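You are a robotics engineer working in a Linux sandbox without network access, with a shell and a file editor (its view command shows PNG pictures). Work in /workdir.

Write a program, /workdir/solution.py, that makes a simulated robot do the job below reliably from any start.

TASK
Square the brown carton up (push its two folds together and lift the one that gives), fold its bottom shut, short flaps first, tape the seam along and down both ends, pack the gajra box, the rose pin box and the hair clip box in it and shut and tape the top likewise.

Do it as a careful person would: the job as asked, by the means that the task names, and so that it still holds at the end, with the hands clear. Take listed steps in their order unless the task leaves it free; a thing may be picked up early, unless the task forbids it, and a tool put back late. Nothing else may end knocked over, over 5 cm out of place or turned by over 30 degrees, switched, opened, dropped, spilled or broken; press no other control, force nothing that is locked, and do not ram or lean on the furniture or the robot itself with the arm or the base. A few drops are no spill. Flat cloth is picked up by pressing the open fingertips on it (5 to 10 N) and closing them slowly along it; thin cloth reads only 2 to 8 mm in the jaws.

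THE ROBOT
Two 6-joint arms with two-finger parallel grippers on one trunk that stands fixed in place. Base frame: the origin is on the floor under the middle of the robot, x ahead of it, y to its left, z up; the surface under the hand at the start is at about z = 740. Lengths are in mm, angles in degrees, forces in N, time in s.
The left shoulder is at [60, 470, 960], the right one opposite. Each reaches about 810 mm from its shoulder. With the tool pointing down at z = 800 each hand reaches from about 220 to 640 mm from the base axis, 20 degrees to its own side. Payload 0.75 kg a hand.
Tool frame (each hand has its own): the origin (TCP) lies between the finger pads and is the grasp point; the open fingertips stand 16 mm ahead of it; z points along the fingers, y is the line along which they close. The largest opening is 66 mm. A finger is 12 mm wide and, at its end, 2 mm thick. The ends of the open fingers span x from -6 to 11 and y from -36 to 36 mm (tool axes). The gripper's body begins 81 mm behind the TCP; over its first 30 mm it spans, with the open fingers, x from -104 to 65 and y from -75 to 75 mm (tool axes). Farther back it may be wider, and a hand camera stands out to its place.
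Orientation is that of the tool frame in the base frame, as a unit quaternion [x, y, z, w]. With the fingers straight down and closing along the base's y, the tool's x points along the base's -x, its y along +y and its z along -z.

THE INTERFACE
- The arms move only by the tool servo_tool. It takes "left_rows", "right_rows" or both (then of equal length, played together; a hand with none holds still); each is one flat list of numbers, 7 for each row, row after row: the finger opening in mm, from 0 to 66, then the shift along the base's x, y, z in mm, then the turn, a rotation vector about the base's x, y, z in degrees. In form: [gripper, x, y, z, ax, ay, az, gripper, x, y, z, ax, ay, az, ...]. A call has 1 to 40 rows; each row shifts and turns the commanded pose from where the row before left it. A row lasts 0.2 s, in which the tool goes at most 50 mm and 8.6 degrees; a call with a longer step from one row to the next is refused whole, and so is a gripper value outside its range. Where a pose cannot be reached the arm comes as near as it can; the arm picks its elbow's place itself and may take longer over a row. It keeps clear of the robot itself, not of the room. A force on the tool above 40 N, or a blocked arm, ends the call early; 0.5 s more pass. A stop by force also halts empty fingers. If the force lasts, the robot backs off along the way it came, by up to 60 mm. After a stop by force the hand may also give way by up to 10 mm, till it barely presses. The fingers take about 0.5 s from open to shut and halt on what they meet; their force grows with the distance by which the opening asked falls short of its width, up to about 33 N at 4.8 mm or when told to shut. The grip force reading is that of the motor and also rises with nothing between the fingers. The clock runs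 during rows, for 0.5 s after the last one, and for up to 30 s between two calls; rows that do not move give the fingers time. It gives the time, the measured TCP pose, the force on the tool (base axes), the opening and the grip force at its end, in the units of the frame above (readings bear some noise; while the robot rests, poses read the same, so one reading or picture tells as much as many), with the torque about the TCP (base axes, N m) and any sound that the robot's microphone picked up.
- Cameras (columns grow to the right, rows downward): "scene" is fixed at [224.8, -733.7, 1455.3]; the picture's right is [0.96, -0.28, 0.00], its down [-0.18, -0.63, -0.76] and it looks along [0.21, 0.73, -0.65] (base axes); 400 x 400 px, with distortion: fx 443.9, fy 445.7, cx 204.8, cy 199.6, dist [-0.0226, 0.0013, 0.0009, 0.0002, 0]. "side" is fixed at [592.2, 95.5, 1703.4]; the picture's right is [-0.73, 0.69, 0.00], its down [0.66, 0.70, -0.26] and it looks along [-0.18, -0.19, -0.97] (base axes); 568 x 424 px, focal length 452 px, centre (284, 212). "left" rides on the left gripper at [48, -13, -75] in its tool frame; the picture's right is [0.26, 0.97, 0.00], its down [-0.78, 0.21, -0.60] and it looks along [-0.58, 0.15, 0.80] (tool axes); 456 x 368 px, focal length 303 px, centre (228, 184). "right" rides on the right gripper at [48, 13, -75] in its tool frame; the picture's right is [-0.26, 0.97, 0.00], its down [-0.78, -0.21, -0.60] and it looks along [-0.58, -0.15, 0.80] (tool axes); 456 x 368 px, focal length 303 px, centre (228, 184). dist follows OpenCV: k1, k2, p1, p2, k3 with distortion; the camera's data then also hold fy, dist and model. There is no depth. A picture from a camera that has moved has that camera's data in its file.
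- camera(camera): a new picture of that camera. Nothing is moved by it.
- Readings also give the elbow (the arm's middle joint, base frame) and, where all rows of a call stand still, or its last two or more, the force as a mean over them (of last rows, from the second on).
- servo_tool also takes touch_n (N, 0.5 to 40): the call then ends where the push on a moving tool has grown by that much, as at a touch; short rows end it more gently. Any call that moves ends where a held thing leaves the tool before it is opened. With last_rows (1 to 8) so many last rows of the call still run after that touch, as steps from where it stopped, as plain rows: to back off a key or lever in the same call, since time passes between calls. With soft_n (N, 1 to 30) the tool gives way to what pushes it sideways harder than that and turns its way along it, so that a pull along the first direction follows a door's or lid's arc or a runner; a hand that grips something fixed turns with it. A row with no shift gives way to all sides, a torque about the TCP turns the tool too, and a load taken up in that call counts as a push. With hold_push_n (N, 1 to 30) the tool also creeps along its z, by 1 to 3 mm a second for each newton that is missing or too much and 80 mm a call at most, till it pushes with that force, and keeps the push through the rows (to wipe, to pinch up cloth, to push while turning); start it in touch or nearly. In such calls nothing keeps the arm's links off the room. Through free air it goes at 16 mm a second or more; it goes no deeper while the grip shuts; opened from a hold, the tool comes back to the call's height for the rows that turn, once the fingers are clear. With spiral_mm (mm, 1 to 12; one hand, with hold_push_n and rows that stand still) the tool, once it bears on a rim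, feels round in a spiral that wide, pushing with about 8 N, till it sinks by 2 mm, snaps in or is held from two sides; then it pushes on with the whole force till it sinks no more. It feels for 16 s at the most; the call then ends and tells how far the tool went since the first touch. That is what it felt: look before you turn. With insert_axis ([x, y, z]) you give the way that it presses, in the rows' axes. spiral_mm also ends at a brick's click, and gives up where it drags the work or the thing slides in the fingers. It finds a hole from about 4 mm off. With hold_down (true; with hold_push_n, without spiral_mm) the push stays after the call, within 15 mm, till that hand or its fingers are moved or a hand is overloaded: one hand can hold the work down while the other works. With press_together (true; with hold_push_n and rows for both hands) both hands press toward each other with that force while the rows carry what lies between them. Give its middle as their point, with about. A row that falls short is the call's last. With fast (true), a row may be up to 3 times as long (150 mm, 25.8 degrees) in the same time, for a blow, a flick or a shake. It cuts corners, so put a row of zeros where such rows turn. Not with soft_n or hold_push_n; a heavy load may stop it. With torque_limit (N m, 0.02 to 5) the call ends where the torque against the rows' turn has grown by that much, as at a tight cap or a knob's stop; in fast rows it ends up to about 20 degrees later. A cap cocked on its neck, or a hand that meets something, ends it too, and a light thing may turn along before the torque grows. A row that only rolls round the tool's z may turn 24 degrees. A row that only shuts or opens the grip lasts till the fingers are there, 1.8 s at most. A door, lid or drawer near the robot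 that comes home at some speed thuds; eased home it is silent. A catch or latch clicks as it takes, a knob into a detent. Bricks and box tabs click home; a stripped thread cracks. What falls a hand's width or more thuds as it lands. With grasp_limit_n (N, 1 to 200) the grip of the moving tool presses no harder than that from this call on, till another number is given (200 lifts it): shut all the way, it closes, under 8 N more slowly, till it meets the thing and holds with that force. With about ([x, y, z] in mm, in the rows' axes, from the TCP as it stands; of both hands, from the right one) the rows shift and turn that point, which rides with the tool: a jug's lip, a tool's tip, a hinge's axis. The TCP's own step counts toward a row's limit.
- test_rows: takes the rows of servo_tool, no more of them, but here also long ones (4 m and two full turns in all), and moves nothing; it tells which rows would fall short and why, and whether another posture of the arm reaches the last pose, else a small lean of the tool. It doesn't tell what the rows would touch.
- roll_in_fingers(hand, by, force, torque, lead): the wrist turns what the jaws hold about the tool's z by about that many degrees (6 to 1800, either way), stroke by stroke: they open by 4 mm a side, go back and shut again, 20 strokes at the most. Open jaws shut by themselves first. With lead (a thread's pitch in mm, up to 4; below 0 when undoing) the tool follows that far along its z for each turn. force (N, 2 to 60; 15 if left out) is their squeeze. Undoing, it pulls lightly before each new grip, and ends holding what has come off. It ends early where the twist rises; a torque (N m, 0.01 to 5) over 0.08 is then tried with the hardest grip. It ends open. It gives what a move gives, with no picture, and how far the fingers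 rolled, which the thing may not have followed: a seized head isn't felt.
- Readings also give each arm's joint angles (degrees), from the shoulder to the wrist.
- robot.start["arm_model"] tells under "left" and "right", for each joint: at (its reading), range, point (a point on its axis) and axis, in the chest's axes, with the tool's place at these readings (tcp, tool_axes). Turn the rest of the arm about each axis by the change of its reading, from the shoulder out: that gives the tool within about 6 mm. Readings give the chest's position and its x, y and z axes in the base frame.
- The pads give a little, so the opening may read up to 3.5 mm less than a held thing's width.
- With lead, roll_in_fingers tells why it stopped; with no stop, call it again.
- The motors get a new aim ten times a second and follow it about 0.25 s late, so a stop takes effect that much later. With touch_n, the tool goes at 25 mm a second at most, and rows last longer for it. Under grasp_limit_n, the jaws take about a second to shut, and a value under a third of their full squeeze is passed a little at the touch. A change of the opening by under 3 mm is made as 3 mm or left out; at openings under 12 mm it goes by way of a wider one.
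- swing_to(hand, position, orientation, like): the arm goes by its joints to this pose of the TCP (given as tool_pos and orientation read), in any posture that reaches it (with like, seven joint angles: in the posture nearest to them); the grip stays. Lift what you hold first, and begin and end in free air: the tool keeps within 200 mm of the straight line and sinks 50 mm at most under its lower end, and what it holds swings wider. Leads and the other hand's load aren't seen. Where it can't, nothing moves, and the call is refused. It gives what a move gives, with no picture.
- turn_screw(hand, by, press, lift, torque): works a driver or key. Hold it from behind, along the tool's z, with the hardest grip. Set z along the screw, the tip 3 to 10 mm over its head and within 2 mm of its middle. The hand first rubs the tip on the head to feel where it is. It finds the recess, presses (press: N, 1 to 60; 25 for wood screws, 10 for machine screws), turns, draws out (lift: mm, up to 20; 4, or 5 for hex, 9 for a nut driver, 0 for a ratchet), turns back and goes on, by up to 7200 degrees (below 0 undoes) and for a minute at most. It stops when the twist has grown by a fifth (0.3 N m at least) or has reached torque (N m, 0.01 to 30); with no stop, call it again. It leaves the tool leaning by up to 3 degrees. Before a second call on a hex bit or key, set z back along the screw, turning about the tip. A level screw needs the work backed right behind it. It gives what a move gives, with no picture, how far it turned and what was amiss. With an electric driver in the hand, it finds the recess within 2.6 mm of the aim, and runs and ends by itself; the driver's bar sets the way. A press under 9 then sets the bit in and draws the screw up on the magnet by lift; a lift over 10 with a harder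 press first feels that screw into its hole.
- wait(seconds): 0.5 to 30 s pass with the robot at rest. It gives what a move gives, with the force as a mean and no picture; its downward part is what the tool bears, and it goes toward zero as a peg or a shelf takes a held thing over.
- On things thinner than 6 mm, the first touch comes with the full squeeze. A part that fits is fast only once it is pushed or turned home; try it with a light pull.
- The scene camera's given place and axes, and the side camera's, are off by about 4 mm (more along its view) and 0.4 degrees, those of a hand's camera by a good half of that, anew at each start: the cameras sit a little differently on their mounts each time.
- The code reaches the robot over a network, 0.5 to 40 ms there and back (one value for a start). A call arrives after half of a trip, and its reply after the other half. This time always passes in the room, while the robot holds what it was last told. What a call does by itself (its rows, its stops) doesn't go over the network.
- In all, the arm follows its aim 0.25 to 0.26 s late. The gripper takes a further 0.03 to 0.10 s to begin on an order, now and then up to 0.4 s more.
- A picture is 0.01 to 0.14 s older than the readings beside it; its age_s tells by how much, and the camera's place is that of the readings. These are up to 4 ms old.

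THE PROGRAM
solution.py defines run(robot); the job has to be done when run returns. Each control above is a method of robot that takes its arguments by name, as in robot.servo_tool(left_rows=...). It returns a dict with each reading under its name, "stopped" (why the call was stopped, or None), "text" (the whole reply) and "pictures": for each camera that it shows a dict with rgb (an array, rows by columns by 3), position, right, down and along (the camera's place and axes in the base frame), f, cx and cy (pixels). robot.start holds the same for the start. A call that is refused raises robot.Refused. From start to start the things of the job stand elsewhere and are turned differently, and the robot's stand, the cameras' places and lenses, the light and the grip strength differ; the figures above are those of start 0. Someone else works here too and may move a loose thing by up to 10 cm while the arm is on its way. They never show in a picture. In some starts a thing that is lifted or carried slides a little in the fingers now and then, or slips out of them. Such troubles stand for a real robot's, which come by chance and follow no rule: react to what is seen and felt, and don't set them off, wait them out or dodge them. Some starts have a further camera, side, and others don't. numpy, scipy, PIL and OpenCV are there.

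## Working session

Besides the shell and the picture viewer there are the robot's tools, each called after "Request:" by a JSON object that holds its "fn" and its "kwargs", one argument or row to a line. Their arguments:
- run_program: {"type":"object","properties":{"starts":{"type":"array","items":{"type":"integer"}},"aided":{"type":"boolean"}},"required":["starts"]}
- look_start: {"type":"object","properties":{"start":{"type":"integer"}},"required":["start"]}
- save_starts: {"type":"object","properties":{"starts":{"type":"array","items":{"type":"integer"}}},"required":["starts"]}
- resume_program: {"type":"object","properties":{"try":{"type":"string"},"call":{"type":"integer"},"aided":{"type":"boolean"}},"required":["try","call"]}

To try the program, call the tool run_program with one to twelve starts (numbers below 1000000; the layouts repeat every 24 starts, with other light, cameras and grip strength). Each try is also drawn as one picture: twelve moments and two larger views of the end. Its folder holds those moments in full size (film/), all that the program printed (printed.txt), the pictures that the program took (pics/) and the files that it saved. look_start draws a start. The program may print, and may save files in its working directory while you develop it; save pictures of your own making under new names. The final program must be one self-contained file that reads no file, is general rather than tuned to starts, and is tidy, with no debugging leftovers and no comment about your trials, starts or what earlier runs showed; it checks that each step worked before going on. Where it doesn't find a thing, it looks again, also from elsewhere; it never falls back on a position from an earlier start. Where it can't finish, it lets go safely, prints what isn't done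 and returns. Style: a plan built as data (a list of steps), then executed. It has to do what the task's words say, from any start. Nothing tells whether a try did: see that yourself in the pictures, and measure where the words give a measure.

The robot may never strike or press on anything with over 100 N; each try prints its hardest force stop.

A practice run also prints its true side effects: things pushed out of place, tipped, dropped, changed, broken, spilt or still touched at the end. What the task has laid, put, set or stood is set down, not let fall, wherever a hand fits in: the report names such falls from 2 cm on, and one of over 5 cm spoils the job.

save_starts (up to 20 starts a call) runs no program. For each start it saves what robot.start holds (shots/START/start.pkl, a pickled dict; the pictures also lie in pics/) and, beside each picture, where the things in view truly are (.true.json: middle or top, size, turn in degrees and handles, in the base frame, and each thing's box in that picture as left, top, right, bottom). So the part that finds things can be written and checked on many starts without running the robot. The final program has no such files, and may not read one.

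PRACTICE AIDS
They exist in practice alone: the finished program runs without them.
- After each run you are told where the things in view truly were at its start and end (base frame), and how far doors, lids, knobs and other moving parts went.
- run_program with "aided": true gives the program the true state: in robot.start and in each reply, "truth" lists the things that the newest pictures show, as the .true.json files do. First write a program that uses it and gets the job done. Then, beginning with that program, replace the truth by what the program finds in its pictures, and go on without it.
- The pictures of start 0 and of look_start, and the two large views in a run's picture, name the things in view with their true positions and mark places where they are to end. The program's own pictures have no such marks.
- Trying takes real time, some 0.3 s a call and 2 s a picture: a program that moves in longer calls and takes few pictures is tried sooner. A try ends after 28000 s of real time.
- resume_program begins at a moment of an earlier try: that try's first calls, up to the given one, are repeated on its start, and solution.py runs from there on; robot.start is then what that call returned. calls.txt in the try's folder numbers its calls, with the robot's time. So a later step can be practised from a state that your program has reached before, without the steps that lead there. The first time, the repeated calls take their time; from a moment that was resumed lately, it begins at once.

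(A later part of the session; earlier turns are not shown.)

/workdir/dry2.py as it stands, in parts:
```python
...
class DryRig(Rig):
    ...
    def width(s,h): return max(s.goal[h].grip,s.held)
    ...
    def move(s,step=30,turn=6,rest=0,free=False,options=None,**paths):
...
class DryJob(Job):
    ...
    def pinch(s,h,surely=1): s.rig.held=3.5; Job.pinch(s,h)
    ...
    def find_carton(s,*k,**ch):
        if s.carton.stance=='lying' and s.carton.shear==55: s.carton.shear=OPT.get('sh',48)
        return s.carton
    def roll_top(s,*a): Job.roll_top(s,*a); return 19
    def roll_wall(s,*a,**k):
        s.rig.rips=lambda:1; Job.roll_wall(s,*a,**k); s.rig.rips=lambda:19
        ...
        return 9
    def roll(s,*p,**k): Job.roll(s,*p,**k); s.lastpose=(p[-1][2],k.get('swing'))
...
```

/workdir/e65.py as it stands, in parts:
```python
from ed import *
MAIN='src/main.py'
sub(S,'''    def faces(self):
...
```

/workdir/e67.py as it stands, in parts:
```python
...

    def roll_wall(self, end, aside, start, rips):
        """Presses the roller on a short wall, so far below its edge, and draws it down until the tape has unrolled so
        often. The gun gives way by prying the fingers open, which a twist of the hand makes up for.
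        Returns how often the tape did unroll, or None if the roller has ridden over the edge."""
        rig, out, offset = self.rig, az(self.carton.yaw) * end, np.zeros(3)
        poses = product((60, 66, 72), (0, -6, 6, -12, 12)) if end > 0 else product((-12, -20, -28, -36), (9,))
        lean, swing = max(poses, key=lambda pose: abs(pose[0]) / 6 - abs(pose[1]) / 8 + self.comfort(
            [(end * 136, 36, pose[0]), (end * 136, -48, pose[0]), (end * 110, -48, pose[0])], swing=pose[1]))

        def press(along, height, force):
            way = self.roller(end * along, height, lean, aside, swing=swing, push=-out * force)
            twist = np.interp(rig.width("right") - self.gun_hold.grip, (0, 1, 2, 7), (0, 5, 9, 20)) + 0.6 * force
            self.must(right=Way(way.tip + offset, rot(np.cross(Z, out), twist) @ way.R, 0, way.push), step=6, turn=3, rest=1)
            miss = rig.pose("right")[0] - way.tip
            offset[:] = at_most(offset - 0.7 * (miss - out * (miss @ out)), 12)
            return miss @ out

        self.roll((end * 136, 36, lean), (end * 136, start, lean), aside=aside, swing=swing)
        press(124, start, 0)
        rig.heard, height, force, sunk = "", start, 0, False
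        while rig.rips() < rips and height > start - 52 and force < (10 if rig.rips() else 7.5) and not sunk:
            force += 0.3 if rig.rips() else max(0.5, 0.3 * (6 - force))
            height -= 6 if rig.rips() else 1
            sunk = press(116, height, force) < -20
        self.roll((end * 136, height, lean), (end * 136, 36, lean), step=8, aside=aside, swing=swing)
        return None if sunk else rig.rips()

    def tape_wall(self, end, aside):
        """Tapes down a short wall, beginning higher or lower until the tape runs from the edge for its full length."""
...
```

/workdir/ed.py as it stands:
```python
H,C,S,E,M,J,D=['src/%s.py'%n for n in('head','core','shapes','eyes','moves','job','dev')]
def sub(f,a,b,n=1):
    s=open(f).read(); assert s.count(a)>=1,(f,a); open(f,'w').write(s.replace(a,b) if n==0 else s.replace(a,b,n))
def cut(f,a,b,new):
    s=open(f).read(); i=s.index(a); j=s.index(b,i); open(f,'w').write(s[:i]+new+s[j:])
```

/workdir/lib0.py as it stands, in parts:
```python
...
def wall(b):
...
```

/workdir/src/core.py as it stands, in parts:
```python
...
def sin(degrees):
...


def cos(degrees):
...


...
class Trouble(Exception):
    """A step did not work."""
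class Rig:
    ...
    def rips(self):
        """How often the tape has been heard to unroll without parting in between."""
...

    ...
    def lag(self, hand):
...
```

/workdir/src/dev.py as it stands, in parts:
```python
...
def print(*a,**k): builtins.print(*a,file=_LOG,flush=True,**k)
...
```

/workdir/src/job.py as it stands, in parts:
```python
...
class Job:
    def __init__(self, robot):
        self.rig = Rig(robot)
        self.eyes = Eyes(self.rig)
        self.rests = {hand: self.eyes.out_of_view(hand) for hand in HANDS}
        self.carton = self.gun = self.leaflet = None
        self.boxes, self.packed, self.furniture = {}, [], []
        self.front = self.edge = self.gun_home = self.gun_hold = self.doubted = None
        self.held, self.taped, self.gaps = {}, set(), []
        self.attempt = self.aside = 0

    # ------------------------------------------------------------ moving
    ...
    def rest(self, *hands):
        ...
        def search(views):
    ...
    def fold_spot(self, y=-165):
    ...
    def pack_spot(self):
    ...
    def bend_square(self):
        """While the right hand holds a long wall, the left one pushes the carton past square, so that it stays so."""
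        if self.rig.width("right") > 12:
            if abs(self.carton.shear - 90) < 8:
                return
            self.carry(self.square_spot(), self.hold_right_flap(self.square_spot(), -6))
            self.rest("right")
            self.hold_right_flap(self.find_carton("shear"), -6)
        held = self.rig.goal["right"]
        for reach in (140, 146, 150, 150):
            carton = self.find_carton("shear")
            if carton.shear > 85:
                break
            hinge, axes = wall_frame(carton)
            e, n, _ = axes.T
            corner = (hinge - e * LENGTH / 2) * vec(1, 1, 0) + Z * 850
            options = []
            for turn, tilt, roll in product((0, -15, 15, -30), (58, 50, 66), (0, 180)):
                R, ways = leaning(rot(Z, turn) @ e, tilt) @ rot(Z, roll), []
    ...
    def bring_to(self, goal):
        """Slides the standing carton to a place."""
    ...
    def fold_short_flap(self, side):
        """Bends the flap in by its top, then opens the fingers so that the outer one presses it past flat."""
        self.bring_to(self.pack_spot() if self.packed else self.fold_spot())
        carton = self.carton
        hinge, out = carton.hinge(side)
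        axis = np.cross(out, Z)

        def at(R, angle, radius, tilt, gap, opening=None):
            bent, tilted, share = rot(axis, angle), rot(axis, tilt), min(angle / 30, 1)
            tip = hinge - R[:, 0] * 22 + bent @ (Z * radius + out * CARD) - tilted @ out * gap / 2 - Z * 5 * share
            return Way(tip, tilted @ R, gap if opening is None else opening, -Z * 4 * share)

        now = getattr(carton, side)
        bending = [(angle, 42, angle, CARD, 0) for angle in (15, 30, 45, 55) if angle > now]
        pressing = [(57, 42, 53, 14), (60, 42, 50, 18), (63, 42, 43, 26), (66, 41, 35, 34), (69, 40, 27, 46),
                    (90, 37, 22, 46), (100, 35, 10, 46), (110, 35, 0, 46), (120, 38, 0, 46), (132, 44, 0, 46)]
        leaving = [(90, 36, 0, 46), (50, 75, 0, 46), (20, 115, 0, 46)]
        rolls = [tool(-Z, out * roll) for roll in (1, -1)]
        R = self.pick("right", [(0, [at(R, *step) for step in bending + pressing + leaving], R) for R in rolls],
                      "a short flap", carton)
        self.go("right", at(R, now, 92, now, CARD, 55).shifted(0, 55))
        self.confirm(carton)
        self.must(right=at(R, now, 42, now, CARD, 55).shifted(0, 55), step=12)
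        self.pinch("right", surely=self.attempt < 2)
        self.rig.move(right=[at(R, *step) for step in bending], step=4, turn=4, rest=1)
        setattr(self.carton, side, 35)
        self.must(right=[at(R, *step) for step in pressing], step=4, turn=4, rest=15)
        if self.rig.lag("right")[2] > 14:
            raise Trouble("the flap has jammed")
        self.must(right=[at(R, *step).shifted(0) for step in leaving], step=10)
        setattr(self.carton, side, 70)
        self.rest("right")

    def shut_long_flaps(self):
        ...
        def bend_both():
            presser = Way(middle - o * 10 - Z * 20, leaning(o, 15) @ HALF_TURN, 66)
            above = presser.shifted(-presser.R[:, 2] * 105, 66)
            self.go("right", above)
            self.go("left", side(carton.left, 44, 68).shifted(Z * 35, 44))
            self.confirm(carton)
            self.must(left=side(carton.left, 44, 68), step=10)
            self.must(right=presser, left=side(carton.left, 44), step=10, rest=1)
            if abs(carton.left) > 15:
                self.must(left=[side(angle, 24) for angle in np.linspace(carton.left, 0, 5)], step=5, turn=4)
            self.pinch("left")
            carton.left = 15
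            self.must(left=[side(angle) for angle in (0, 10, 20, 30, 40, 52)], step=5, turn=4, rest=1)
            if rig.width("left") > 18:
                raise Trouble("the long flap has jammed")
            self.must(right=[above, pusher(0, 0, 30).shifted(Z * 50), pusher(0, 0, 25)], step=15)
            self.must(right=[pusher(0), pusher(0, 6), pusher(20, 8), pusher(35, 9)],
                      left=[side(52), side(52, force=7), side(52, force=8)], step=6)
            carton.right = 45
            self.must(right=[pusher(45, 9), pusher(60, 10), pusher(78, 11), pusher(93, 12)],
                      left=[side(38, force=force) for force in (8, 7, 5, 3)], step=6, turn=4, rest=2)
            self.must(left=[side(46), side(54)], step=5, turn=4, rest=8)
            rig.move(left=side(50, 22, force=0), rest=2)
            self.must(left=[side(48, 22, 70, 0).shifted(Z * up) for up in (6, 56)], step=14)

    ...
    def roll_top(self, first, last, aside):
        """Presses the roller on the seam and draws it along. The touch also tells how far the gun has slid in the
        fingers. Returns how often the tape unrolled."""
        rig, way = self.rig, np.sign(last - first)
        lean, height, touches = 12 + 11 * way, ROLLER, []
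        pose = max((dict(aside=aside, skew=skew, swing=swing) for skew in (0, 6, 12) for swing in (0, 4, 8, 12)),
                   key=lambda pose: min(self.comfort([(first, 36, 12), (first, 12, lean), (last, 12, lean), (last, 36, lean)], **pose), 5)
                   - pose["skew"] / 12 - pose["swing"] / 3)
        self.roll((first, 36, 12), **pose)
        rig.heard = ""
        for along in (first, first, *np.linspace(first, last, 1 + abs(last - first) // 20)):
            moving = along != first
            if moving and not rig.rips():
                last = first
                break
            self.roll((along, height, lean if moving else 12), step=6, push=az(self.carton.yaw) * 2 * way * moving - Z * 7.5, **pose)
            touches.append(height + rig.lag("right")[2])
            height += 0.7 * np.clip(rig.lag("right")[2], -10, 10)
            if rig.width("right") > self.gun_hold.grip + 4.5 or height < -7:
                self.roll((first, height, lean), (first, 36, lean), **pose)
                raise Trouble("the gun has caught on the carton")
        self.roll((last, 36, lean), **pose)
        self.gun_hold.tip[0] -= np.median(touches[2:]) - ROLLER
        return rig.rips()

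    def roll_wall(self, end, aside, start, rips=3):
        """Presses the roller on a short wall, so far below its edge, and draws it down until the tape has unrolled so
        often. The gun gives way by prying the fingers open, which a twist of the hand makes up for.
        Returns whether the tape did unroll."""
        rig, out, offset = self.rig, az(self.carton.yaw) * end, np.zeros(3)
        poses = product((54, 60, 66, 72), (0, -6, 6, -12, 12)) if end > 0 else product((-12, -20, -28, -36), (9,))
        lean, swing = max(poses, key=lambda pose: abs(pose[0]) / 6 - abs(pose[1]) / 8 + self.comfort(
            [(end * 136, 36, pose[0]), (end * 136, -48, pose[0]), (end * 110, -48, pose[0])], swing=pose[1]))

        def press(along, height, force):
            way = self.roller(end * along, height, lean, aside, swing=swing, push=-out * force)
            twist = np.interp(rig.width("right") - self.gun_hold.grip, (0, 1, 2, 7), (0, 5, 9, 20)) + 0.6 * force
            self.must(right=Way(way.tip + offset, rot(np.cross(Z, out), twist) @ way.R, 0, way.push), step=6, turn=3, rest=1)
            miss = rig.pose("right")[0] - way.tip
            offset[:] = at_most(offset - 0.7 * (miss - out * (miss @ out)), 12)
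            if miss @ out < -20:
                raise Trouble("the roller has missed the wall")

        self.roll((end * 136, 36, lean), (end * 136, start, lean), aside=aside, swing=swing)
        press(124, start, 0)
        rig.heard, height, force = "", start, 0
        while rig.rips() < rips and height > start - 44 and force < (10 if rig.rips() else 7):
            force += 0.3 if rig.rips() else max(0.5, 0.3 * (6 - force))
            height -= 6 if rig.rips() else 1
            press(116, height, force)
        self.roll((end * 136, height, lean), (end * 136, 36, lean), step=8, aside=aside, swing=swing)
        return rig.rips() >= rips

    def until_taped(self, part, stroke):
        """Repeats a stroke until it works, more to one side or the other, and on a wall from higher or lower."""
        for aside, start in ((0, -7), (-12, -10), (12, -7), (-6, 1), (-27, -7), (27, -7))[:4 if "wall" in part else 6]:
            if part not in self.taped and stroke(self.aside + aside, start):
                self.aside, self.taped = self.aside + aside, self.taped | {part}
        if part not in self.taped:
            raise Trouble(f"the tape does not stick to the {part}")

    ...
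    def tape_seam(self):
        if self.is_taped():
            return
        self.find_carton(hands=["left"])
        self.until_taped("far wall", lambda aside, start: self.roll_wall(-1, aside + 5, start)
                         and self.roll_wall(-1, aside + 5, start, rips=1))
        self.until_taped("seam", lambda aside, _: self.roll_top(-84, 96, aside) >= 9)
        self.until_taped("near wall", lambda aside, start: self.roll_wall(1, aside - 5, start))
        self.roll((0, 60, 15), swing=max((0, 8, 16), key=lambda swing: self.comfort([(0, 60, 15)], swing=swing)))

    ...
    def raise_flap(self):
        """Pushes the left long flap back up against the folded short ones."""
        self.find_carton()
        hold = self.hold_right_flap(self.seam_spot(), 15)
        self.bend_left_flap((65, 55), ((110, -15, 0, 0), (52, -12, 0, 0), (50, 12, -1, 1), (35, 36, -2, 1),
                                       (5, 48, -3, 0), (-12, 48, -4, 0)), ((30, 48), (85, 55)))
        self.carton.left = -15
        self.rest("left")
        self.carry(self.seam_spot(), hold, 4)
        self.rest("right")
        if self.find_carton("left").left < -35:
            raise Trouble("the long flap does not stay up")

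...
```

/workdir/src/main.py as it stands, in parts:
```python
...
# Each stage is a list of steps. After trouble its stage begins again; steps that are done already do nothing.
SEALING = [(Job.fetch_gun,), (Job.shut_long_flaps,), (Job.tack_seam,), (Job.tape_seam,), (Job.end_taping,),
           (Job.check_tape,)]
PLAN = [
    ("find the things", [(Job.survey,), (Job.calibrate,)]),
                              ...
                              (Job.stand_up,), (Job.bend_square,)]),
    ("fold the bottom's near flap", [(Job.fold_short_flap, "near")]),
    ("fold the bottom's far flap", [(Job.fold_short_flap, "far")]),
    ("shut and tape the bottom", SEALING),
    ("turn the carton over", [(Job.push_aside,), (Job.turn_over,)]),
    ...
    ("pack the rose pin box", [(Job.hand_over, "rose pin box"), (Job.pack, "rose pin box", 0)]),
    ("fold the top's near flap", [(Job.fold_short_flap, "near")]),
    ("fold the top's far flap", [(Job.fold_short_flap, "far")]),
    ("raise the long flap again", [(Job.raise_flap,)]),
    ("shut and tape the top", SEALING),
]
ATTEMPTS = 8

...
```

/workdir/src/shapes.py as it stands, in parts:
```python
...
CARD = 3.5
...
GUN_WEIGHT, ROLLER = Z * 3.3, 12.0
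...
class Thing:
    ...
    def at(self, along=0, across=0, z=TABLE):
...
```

```bash
cd /workdir; grep -h FAILED runs/125_*/log.txt | cut -c1-110 | sort | uniq -c; grep -E "^Trying" runs/125_*/log.txt | sed 's/runs.125_start//;s/.log.txt//' | cut -c1-130; python3 t53.py 125 | cut -c1-330;  grep -E "^9 " runs/125_start62/trace.txt | grep -v glide | cut -c1-150 | head -12
```

```text
      1 !! FAILED RuntimeError('something has been moved') ['run:2351', 'execute:2162', 'f:2344']
     11 !! FAILED TypeError("<lambda>() got an unexpected keyword argument 'rips'") ['f:2339', 'tape_seam:1923', 'unti
49:Trying to square the carton up: the carton did not open.
62:Trying to shut and tape the bottom: the long flap has jammed.
62:Trying to shut and tape the bottom: the long flap has jammed.
64:Trying to shut and tape the bottom: the tape does not stick to the far wall.
66:Trying to shut and tape the bottom: stopped in row 4 (right hand): the held thing left the tool.
66:Trying to shut and tape the bottom: stopped in row 16 (right hand): the held thing left the tool.
66:Trying to shut and tape the bottom: stopped in row 14 (right hand): the held thing left the tool.
40/12 top[s7>1 p1>1 g19.8+0.0 RRRRRR] far[s-1>-5 p1>1 g19.8+0.4 RRR] far[s-1>-2 p1>1 g20.2+0.0 R]
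49/12 top[s3>-1 p-5>-4 g21.8+0.2 RRRRR] far[s4>3 p-6>-5 g21.8+0.7 RRR] far[s2>-0 p-5>-5 g21.9+0.2 R]
55/12 top[s1>0 p-19>-19 g21.9+0.0 RRRRRR] far[s3>6 p-18>-19 g21.9+0.0 RRR] far[s3>4 p-18>-18 g21.9+0.0 R]

63/12 top[s6>-7 p-14>-11 g21.8+0.3 RRRRRR] far[s-1>-3 p-12>-11 g21.8+0.3 RRR] far[s-4>0 p-11>-11 g22.1+0.0 R]
64/12 top[s4>-5 p7>8 g19.0+0.4 RRRRR] far[s4>-3 p6>8 g19.0+4.6 RR] far[s-9>13 p12>9 g19.0+7.9 RR] far[s-36>-47 p16>16 g19.2+0.5 ] far[s-21>-26 p16>15 g19.0+1.6 ] 
64/12 far[s1>-4 p-6>-5 g21.9+0.4 R] far[s13>8 p-6>-5 g22.3+0.5 RRR] far[s11>9 p-5>-4 g23.0+0.0 R]
65/12 top[s3>-5 p1>3 g21.9+0.0 RRRRR] far[s-4>-8 p2>3 g21.9+-0.3 RRR] far[s-5>-9 p2>3 g21.6+0.0 R]
66/12 
66/12 
66/12 top[s2>-1 p-4>-3 g21.8+0.0 RRRRR] far[s-3>-1 p-3>-3 g21.8+0.9 RRR] far[s-4>-2 p-3>-3 g21.8+0.2 R]
67/12 top[s0>-4 p-6>-5 g21.8+0.0 RRRRRR] far[s-7>-7 p-5>-4 g21.8+0.4 RRR] far[s-5>-3 p-5>-5 g22.0+0.0 R]
68/12 top[s1>-5 p-4>-3 g21.8+0.0 RRRRR] far[s2>-3 p-4>-2 g21.8+0.6 RRR] far[s-1>-2 p-2>-2 g22.1+0.0 R]
69/12 top[s3>-4 p19>20 g21.8+1.2 RRRRR] far[s-7>-3 p20>20 g21.8+2.9 RRR] far[s-17>-15 p23>24 g21.8+7.4 R]
70/12 top[s4>-2 p-5>-4 g21.8+0.1 RRRRR] far[s-1>2 p-4>-4 g21.8+0.1 RRR] far[s0>-1 p-4>-3 g21.9+0.0 R]
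9 fold_short_flap<run [334|130] R[460 -175 928] e[-3 0 -12] F[4 2 1] g54.9 T 366,-144,154 sh88 f78,0,-0,-0  
9 grip<pinch [336|131] R[460 -176 927] e[-3 -1 -13] F[2 2 0] g2.5 T 360,-148,157 sh89 f78,0,-0,-0  
9 fold_short_flap<run [340|132] R[429 -164 916] e[-2 -2 -3] F[0 0 6] g2.5 T 352,-148,157 sh89 f84,0,53,-0  
9 fold_short_flap<run [349|134] R[409 -154 866] e[0 -3 0] F[0 1 6] g46.5 T 328,-138,159 sh87 f78,0,40,-0  
9 fold_short_flap<run [353|135] R[406 -152 1005] e[-2 -1 1] F[-3 -2 -2] g46.5 T 322,-136,160 sh87 f78,0,25,-0  
```

```bash
cd /workdir && python3 t48.py 125 64 69 | cut -c1-330; grep -h "^13 press" runs/125_start64/trace.txt | sed -n '1p;5p;9p' | cut -d' ' -f12-; grep -E "TROUBLE" runs/125_start66/log.txt; grep -B2 "left the tool" runs/125_start66/trace.txt | sed -E 's/ L\[.*lag28//; s/ T [^ ]+ sh[^ ]+ f[^ ]+//' | cut -c1-190; python3 - <<'E'
import glob,re,numpy as np
for st in '8','9','25','26':
    rows=[]
    for d in sorted(glob.glob('runs/12[2345]_*')):
        L=[l for l in open(d+'/trace.txt') if l.startswith(st+' fold_short')][:4]
        if len(L)<4: continue
        e=[[float(x) for x in re.search(r' e\[(.*?)\]',l)[1].split()] for l in L]; T=[np.array([float(x) for x in re.search(r' T (\S+)',l)[1].split(',')]) for l in L]
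        t=np.array([np.cos(np.radians(T[0][2])),np.sin(np.radians(T[0][2])),0])
        rows.append([e[0][2],e[1][2],e[2][2],(T[1]-T[0])@t,(T[2]-T[0])@t,(T[3]-T[0])@t,int(d.split('start')[1])])
    r=np.array(rows); print(st,len(r),'mean',r.mean(0).round(1)[:6],'sd',r.std(0).round(1)[:6]); print(r[np.argsort(r[:,0])][:5].round().astype(int).tolist())
E
```

```text
64/13 far  s4 129,-17,g19 116,-12,g19 116,-13,g19 116,-18,g19 115,-19,g19R 115,-22,g20 115,-25,g20 115,-35,g21 115,-40,g21R 115,-48,g22 114,-52,g23 115,-59,g23
64/13 far  s-9 134,-32,g19 118,-26,g19 117,-25,g19 117,-26,g19 117,-29,g19 116,-30,g19 115,-32,g20 115,-32,g21R 115,-34,g23 115,-38,g24 115,-40,g25R 116,-51,g26 115,-56,g26 114,-55,g26 114,-65,g26
64/13 far  s-36 143,-32,g19 127,-29,g19 121,-26,g19 118,-26,g19 118,-26,g19 119,-27,g19 118,-28,g19 119,-28,g19 119,-31,g19 118,-31,g19
64/13 far  s-21 144,-26,g19 122,-18,g19 118,-19,g19 118,-17,g19 118,-20,g19 117,-20,g19 119,-22,g19 117,-21,g19 118,-26,g19 117,-29,g20
64/13 far  s1 129,-11,g21 116,-6,g21R 115,-6,g21 117,-18,g21 116,-25,g21 116,-31,g21 115,-37,g21 116,-45,g21 115,-52,g21 117,-61,g22
64/13 far  s13 129,-14,g22 115,-11,g22 115,-11,g22R 117,-12,g22 115,-23,g22R 115,-30,g22 115,-36,g22 116,-47,g22R
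64/13 far  s11 129,-15,g23 116,-10,g23R
69/13 far  s-7 122,-14,g21 116,-10,g21 117,-11,g21 116,-16,g22R 116,-20,g22R 115,-22,g23 116,-35,g23 115,-41,g24R
69/13 far  s-17 123,-20,g21 118,-16,g21 117,-16,g21 117,-19,g22 118,-26,g23 117,-26,g24 117,-29,g25 117,-30,g26 115,-31,g28 115,-32,g29R
30] g50.0 lag45 R[611 -113 1033] e[0 1 -7] F[5 2 -5] g19.0 lag42 T 349,-22,159 sh90 f90,90,90,90 roller[-129. 4. -17.] lean-37 sw9 tw3 rel[-4. 6. 0.] in[-202. 33. -36.]  
30] g50.0 lag45 R[594 -108 1036] e[-7 10 -6] F[9 1 -5] g19.7 lag33 T 349,-24,159 sh90 f90,90,90,90 roller[-115. -8. -19.] lean-36 sw6 tw-1 rel[-1. 8. -3.] in[-203. 33. -36.] rip 
30] g50.0 lag45 R[596 -112 1014] e[-6 4 4] F[6 -2 -3] g21.9 T 349,-24,159 sh90 f90,90,90,90 roller[-115. -6. -40.] lean-36 sw7 tw-0 rel[0. 8. -9.] in[-205. 34. -36.] rip 
!! TROUBLE ['carry_gun:1771', 'go:1087', 'glide:1078', 'must:1073']
!! TROUBLE ['fetch_gun:1754', 'handle_gun:1716', 'must:1073']
!! TROUBLE ['tack_seam:1904', 'take_gun:1784', 'lift_gun:1767', 'must:1073']
12 grip<lift_gun [495|192] L[284 -2 908] e[-3 -1 2] F[1 -1 20] g65.5 R[481 -509 743] e[0 0 0] F[0 -1 4] g21.8  
12 lift_gun<take_gun [498|193] L[284 -2 908] e[-3 -1 2] F[0 -1 21] g65.5 R[479 -511 898] e[-2 -1 -5] F[0 0 -6] g21.8 lag32  
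12 glide<go [502|195] L[283 -3 911] e[-4 -2 5] F[-2 2 6] g66.1 R[483 -491 911] e[0 0 0] F[-1 0 0] g0.0 roller[-243. -308. -118.] lean137 sw84 tw9 rel[161. 49. -0.] in[-85. 12. -135.]  stoppe
--
10 handle_gun<fetch_gun [572|219] R[375 -435 749] e[-1 1 0] F[0 0 1] g59.8 roller[-147. -116. -144.] lean101 sw84 tw-11 rel[-169. 0. -2.] in[-269. 28. 12.]  
10 handle_gun<fetch_gun [575|220] R[374 -435 748] e[-2 1 -1] F[0 0 1] g22.0 roller[-147. -118. -119.] lean124 sw83 tw10 rel[170. 1. 6.] in[-270. 33. 14.]  
10 handle_gun<fetch_gun [581|222] R[410 -376 917] e[0 0 0] F[1 0 0] g0.0 roller[-90. -87. -118.] lean-159 sw86 tw10 rel[168. 13. 4.] in[-226. 37. -156.]  stopped in row 16 (right hand): the 
--
12 lift_gun<take_gun [694|264] L[289 12 908] e[-3 0 2] F[1 -2 22] g65.9 R[482 -511 743] e[-1 1 0] F[0 0 2] g54.7  
12 grip<lift_gun [696|265] L[289 12 908] e[-3 0 2] F[1 -2 22] g65.9 R[483 -511 743] e[0 1 0] F[1 0 4] g22.0  
12 lift_gun<take_gun [702|267] L[288 11 910] e[-3 0 5] F[-2 1 6] g66.1 R[482 -512 904] e[0 0 0] F[-1 0 0] g0.0 roller[-121. -371. -145.] lean85 sw88 tw-9 rel[-145. -94. -7.] in[-126. 85. -13
8 42 mean [ 0.2  3.2 -1.7 -1.3  0.4 14.2] sd [1.2 1.1 1.3 1.4 3.1 3. ]
[[-2, 1, -3, -4, 3, 15, 62], [-2, 1, -3, -2, -3, 13, 55], [-2, 1, -3, -2, 2, 15, 62], [-2, 2, -3, -3, -3, 13, 55], [-2, 1, -3, -3, 0, 14, 62]]
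9 42 mean [ -0.8   2.6  -1.1   2.6  -1.3 -14.4] sd [ 3.2  1.7  5.6  2.6  7.1 11.9]
[[-12, -3, 0, 11, 37, 43, 62], [-11, -3, 34, 11, -1, 29, 62], [-9, -2, -2, 9, -5, -17, 62], [-4, 1, -1, 0, -9, -19, 54], [-4, 1, -1, 5, 0, -11, 63]]
25 23 mean [ 0.2  1.2  0.6  0.2  0.5 -0.1] sd [0.9 0.7 1.9 1.5 1.8 8.4]
[[-1, 0, 0, 1, -1, -9, 35], [-1, -1, 0, -1, -1, -9, 50], [-1, 1, -1, 0, 0, 8, 51], [-1, 1, -1, 1, 1, 8, 57], [-1, 1, -2, 1, 1, 10, 59]]
26 11 mean [-0.1  0.4  1.   0.1 -0.  -7.3] sd [0.9 0.6 2.7 1.7 1.7 1.8]
[[-1, 0, -1, -2, -2, -9, 54], [-1, 0, 2, -2, -1, -8, 59], [-1, 0, 2, 1, 1, -4, 58], [-1, 0, 1, 4, 4, -5, 61], [-1, 0, -1, 0, -1, -9, 62]]
```

```bash
cd /workdir && python3 t48.py 125 | awk '{n=0; for(i=4;i<=NF;i++){ if($i~/R/){print $1,i-4,$i; break}}}' | tr '\n' ';'; cat > e72.py <<'E'
from ed import *
# short flaps
sub(J,'''        self.bring_to(self.pack_spot() if self.packed else self.fold_spot())
        carton = self.carton
''','''        now = getattr(self.carton, side)
        if now >= 70:
            return
        self.bring_to(self.pack_spot() if self.packed else self.fold_spot())
        carton = self.carton
''')
sub(J,'''        now = getattr(carton, side)
        bending = [(angle, 42, angle, CARD, 0) for angle in (15, 30, 45, 55) if angle > now]
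''','''        def bending(radius):
            return [(angle, radius, angle, CARD, 0) for angle in (15, 30, 45, 55) if angle > now]

''')
sub(J,'in bending + pressing','in bending(42) + pressing')
sub(J,'''        self.pinch("right", surely=self.attempt < 2)
        self.rig.move(right=[at(R, *step) for step in bending], step=4, turn=4, rest=1)
''','''        self.pinch("right", surely=self.attempt < 2 and not now)
        radius = 42 + np.clip(self.rig.lag("right")[2], -14, 0)
        self.rig.move(right=[at(R, *step) for step in bending(radius)], step=4, turn=4, rest=1)
''')
sub(J,'''        setattr(self.carton, side, 70)
        self.rest("right")
''','''        self.rest("right")
        if (carton.at() - self.find_carton().at()) @ out > 20 and not now:
            raise Trouble("the carton has slid away")
        setattr(self.carton, side, 70)
''')
sub(J,'''                raise Trouble("the long flap has jammed")''','''                carton.near = carton.far = 35
                raise Trouble("the long flap has jammed on a short one")''')
sub(J,'''        """Pushes the left long flap back up against the folded short ones."""
''','''        """Pushes the left long flap back up against the folded short ones."""
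        if self.carton.left >= -35:
            return
''')
cut('src/main.py','SEALING = [','PLAN = [','''SEALING = [(Job.fetch_gun,), (Job.fold_short_flap, "near"), (Job.fold_short_flap, "far"), (Job.raise_flap,),
           (Job.shut_long_flaps,), (Job.tack_seam,), (Job.tape_seam,), (Job.end_taping,), (Job.check_tape,)]
''')
cut('src/main.py','    ("fold the bottom\'s near','    ("shut and tape the bottom','')
cut('src/main.py','    ("fold the top\'s near','    ("shut and tape the top','')
sub('src/main.py','ATTEMPTS = 8','ATTEMPTS = 12')
# walls
sub(J,'''        self.attempt = self.aside = 0
''','''        self.attempt, self.aside, self.felt = 0, 0, False
''')
sub(J,'''        self.gun_hold.tip[0] -= np.median(touches[2:]) - ROLLER
''','''        self.gun_hold.tip[0] -= np.median(touches[2:]) - ROLLER
        self.felt = True
''')
sub(J,'def roll_wall(self, end, aside, start, rips=3):','def roll_wall(self, end, aside, start, rips):')
sub(J,'twist = np.interp(rig.width("right") - self.gun_hold.grip,','twist = np.interp(self.pry(),')
sub(J,'if rig.width("right") > self.gun_hold.grip + 4.5 or','if self.pry() > 4.5 or')
sub(J,'    def roll_top(','''    def pry(self):
        """How far the gun has pried the fingers open."""
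        return self.rig.width("right") - self.gun_hold.grip

    def roll_top(''')
cut(J,'        rig.heard, height, force = "", start, 0','        self.roll((end * 136, height, lean)','''        rig.heard, self.felt, height, force = "", False, start, 0
        while not rig.rips() and force < 7 and self.pry() < 1 + rips:
            height, force = height - 0.5, force + max(0.5, 0.3 * (6 - force))
            press(116, height, force)
        while 0 < rig.rips() < rips and height > start - 44:
            height, force = height - 6, max(force + 0.25, 4.3)
            press(116, height, force)
''')
sub(J,'    def until_taped(','''    def tape_wall(self, end, aside, start):
        """Tapes over an edge and down the wall. On the far one, it goes back to the edge to go on from there."""
        if not self.felt and not self.roll_top(end * 66, end * 88, aside):
            return False
        done = self.roll_wall(end, aside - 5 * end, start, 3)
        if done and "seam" not in self.taped:
            self.roll_wall(end, aside - 5 * end, start, 1)
        return done

    def until_taped(''')
sub(J,'((0, -7), (-12, -10), (12, -7), (-6, 1), (-27, -7), (27, -7))[:4 if "wall" in part else 6]','((0, -6), (-10, -3), (12, -9), (-25, -6), (27, -6))')
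cut(J,'        self.until_taped("far wall"','        self.until_taped("seam"','''        self.until_taped("far wall", lambda aside, start: self.tape_wall(-1, aside, start))
''')
sub(J,'self.roll_wall(1, aside - 5, start))','self.tape_wall(1, aside, start))')
E
python3 e72.py; grep -n "STEP\|==\s*[0-9]\|i==" dry2.py | cut -c1-150; OMP_NUM_THREADS=1 ./dry2.py 2 16 w=1 2>&1 | cut -c1-600; cat sm.sh; sed -n '/^class Carton/,/def frame/p' src/shapes.py
```

```text
40/13 3 115,-14,g20R;40/13 1 115,-12,g20R;49/13 2 115,-9,g21R;49/13 2 116,-13,g22R;55/13 1 116,-7,g21R;55/13 1 115,-11,g21R;63/13 2 115,-12,g21R;63/13 1 116,-14,g22R;64/13 4 115,-19,g19R;64/13 7 115,-32,g21R;64/13 1 116,-6,g21R;64/13 2 115,-11,g22R;64/13 1 116,-10,g23R;65/13 1 116,-11,g21R;65/13 1 115,-13,g21R;66/13 3 115,-9,g22R;66/13 2 117,-13,g22R;67/13 3 114,-9,g22R;67/13 1 116,-15,g22R;68/13 2 116,-8,g21R;68/13 2 115,-11,g22R;69/13 3 116,-16,g22R;69/13 9 115,-32,g29R;70/13 2 116,-8,g21R;70/13 1 116,-11,g21R;47:        if s.carton.stance=='lying' and s.carton.shear==55: s.carton.shear=OPT.get('sh',48)
L2 (10s) 14 (-36, 9), (-36, 9), (72, 0) | 32 (-36, 9), (-36, 9), (54, -12)
L16 (11s) 14 (-36, 9), (-36, 9), (72, 6) | 32 (-28, 9), (-28, 9), (54, -12)
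#!/bin/bash
for d in $(ls -d runs/$1_* | sort -V); do echo "## ${d##*start} $(grep -E '== END|GAVE|FAILED' $d/log.txt | cut -c1-80)"; awk '/^== /{s=$2} /Trying|STOPPED|SHORT|thud|moved\?|nose None|rips (False|[01] )|did not get/{print s": "$0}' $d/log.txt | sed -E 's/; the commanded.*//; s/\(the readings.*//; s/  +/ /g' | cut -c1-130 | head -${2:-10}; done
class Carton(Thing):
    """The carton: lying, standing bottom up on its top flaps, or upright. Shear is the angle between its walls.
    Standing, its yaw points to the robot, and the last four tell how far the upper flaps are folded in."""
    stance: str = "lying"
    shear: float = 2.0
    near: float = 0.0
    right: float = 0.0
    far: float = 0.0
    left: float = 0.0

    def is_open(self):
        return self.stance != "lying" or self.shear > 35

    def frame(self):
```

```bash
cd /workdir && ls && wc -l src/*.py && cat b.py && cat sm.sh && cat src/main.py
```

```text
b.py
bak
core.py
crop.py
d1.py
dev.py
dry.py
dry2.py
dump.py
e1.py
e10.py
e10b.py
e11.py
e12.py
e12b.py
e13.py
e14.py
e15.py
e16.py
e17.py
e18.py
e19.py
e2.py
e20.py
e21.py
e22.py
e23.py
e24.py
e25.py
e26.py
e27.py
e28.py
e29.py
e3.py
e30.py
e31.py
e32.py
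e33.py
e34.py
e35.py
e36.py
e37.py
e38.py
e39.py
e4.py
e40.py
e41.py
e42.py
e43.py
e44.py
e45.py
e46.py
e47.py
e48.py
e49.py
e5.py
e50.py
e51.py
e52.py
e53.py
e54.py
e55.py
e56.py
e57.py
e58.py
e59.py
e6.py
e60.py
e61.py
e62.py
e63.py
e64.py
e65.py
e66.py
e67.py
e68.py
e69.py
e7.py
e70.py
e71.py
e72.py
e8.py
e9.py
ed.py
f2.py
flap.py
fric.py
fric2.py
g2.py
g3.py
gun.py
jl.py
last.sh
lay.py
lg.sh
lib0.py
log.txt
lv.sh
m.png
mk.sh
mont.py
off.py
pics
res.py
runs
sc2.py
sc3.py
sc4.py
sc5.py
sc6.py
sc7.py
scan.py
shots
sil.py
sm.sh
solution.py
src
start0
t1.py
t10.py
t11.py
t12.py
t13.py
t14.py
t15.py
t16.py
t17.py
t18.py
t19.py
t2.py
t20.py
t21.py
t22.py
t23.py
t24.py
t25.py
t26.py
t27.py
t28.py
t29.py
t3.py
t30.py
t31.py
t32.py
t33.py
t34.py
t35.py
t36.py
t37.py
t38.py
t39.py
t4.py
t40.py
t41.py
t42.py
t43.py
t44.py
t45.py
t46.py
t47.py
t48.py
t49.py
t5.py
t50.py
t51.py
t52.py
t53.py
t54.py
t55.py
t6.py
t7.py
t8.py
t9.py
tr.sh
tw.sh
v
v.sh
vis.py
x1.py
x2.py
x3.py
x4.py
x5.py
x6.py
x7.py
x8.py
x9.py
   334 src/core.py
   181 src/dev.py
   353 src/eyes.py
    10 src/head.py
  1114 src/job.py
    43 src/main.py
   121 src/moves.py
   221 src/shapes.py
  2377 total
#!/usr/bin/env python3
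"""b.py [RUN[_startN] STEP] [k=v ...]: build the dev solution.py (resuming at a plan step)"""
import sys,pickle,glob
pos=[a for a in sys.argv[1:] if '=' not in a]; OPT={k:eval(v) for k,v in(a.split('=') for a in sys.argv[1:] if '=' in a)}
OPT['states']={}
for r,step in zip(pos[::2],pos[1::2]):
    pass; d=glob.glob(f'runs/{int(r.split("_")[0]):03d}_'+('start'+r.split('_')[1] if '_' in r else '*'))[0]
    i,t,n,st=[s for s in pickle.load(open(d+'/data.pkl','rb'))[0] if s[0]==int(step.split('.')[0])][int((step+'.0').split('.')[1])]
    calls=[l.split() for l in open(d+'/calls.txt') if l[0].isdigit()]; c=[int(l[0]) for l in calls if abs(float(l[1])-t)<.06 and l[3] in('servo_tool','swing_to')][-1]
    OPT['states'][t]=dict(first=i+((i>=10)+(i>=26))*(int(r.split('_')[0])<108),state=st,call=c); print('try',d[5:],'call',c)
src=''.join(open(f'src/{f}.py').read() for f in('head','core','shapes','eyes','moves','job','main'))+f'\nOPT={OPT!r}\n'+open('src/dev.py').read()+(open(f"x{OPT['x']}.py").read() if 'x' in OPT else '')
open('solution.py','w').write(src); compile(src,'solution.py','exec')
#!/bin/bash
for d in $(ls -d runs/$1_* | sort -V); do echo "## ${d##*start} $(grep -E '== END|GAVE|FAILED' $d/log.txt | cut -c1-80)"; awk '/^== /{s=$2} /Trying|STOPPED|SHORT|thud|moved\?|nose None|rips (False|[01] )|did not get/{print s": "$0}' $d/log.txt | sed -E 's/; the commanded.*//; s/\(the readings.*//; s/  +/ /g' | cut -c1-130 | head -${2:-10}; done


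# ---------------------------------------------------------------- the plan

# Each stage is a list of steps. After trouble its stage begins again; steps that are done already do nothing.
SEALING = [(Job.fetch_gun,), (Job.fold_short_flap, "near"), (Job.fold_short_flap, "far"), (Job.raise_flap,),
           (Job.shut_long_flaps,), (Job.tack_seam,), (Job.tape_seam,), (Job.end_taping,), (Job.check_tape,)]
PLAN = [
    ("find the things", [(Job.survey,), (Job.calibrate,)]),
    ("square the carton up", [(Job.find_stance,), (Job.clear_table,), (Job.slide_flat,), (Job.squeeze_open,),
                              (Job.stand_up,), (Job.bend_square,)]),
    ("shut and tape the bottom", SEALING),
    ("turn the carton over", [(Job.push_aside,), (Job.turn_over,)]),
    ("make room for the hand", [(Job.open_flap,)]),
    ("pack the gajra box", [(Job.hand_over, "gajra box"), (Job.pack, "gajra box", -1)]),
    ("pack the hair clip box", [(Job.hand_over, "hair clip box"), (Job.pack, "hair clip box", 1)]),
    ("pack the rose pin box", [(Job.hand_over, "rose pin box"), (Job.pack, "rose pin box", 0)]),
    ("shut and tape the top", SEALING),
]
ATTEMPTS = 12


def execute(job, name, steps):
    """Returns whether the stage got done."""
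    for attempt in range(ATTEMPTS):
        job.attempt = attempt
        try:
            for action, *arguments in steps:
                action(job, *arguments)
            return True
        except (Trouble, job.rig.robot.Refused) as trouble:
            print(f"Trying to {name}: {trouble}.")
            job.let_go()
    return False


def run(robot):
    job = Job(robot)
    for done, (name, steps) in enumerate(PLAN):
        if not execute(job, name, steps):
            print("Not done: " + "; ".join(name for name, _ in PLAN[done:]) + ".")
            return
    print("The carton is packed and taped shut.")
```

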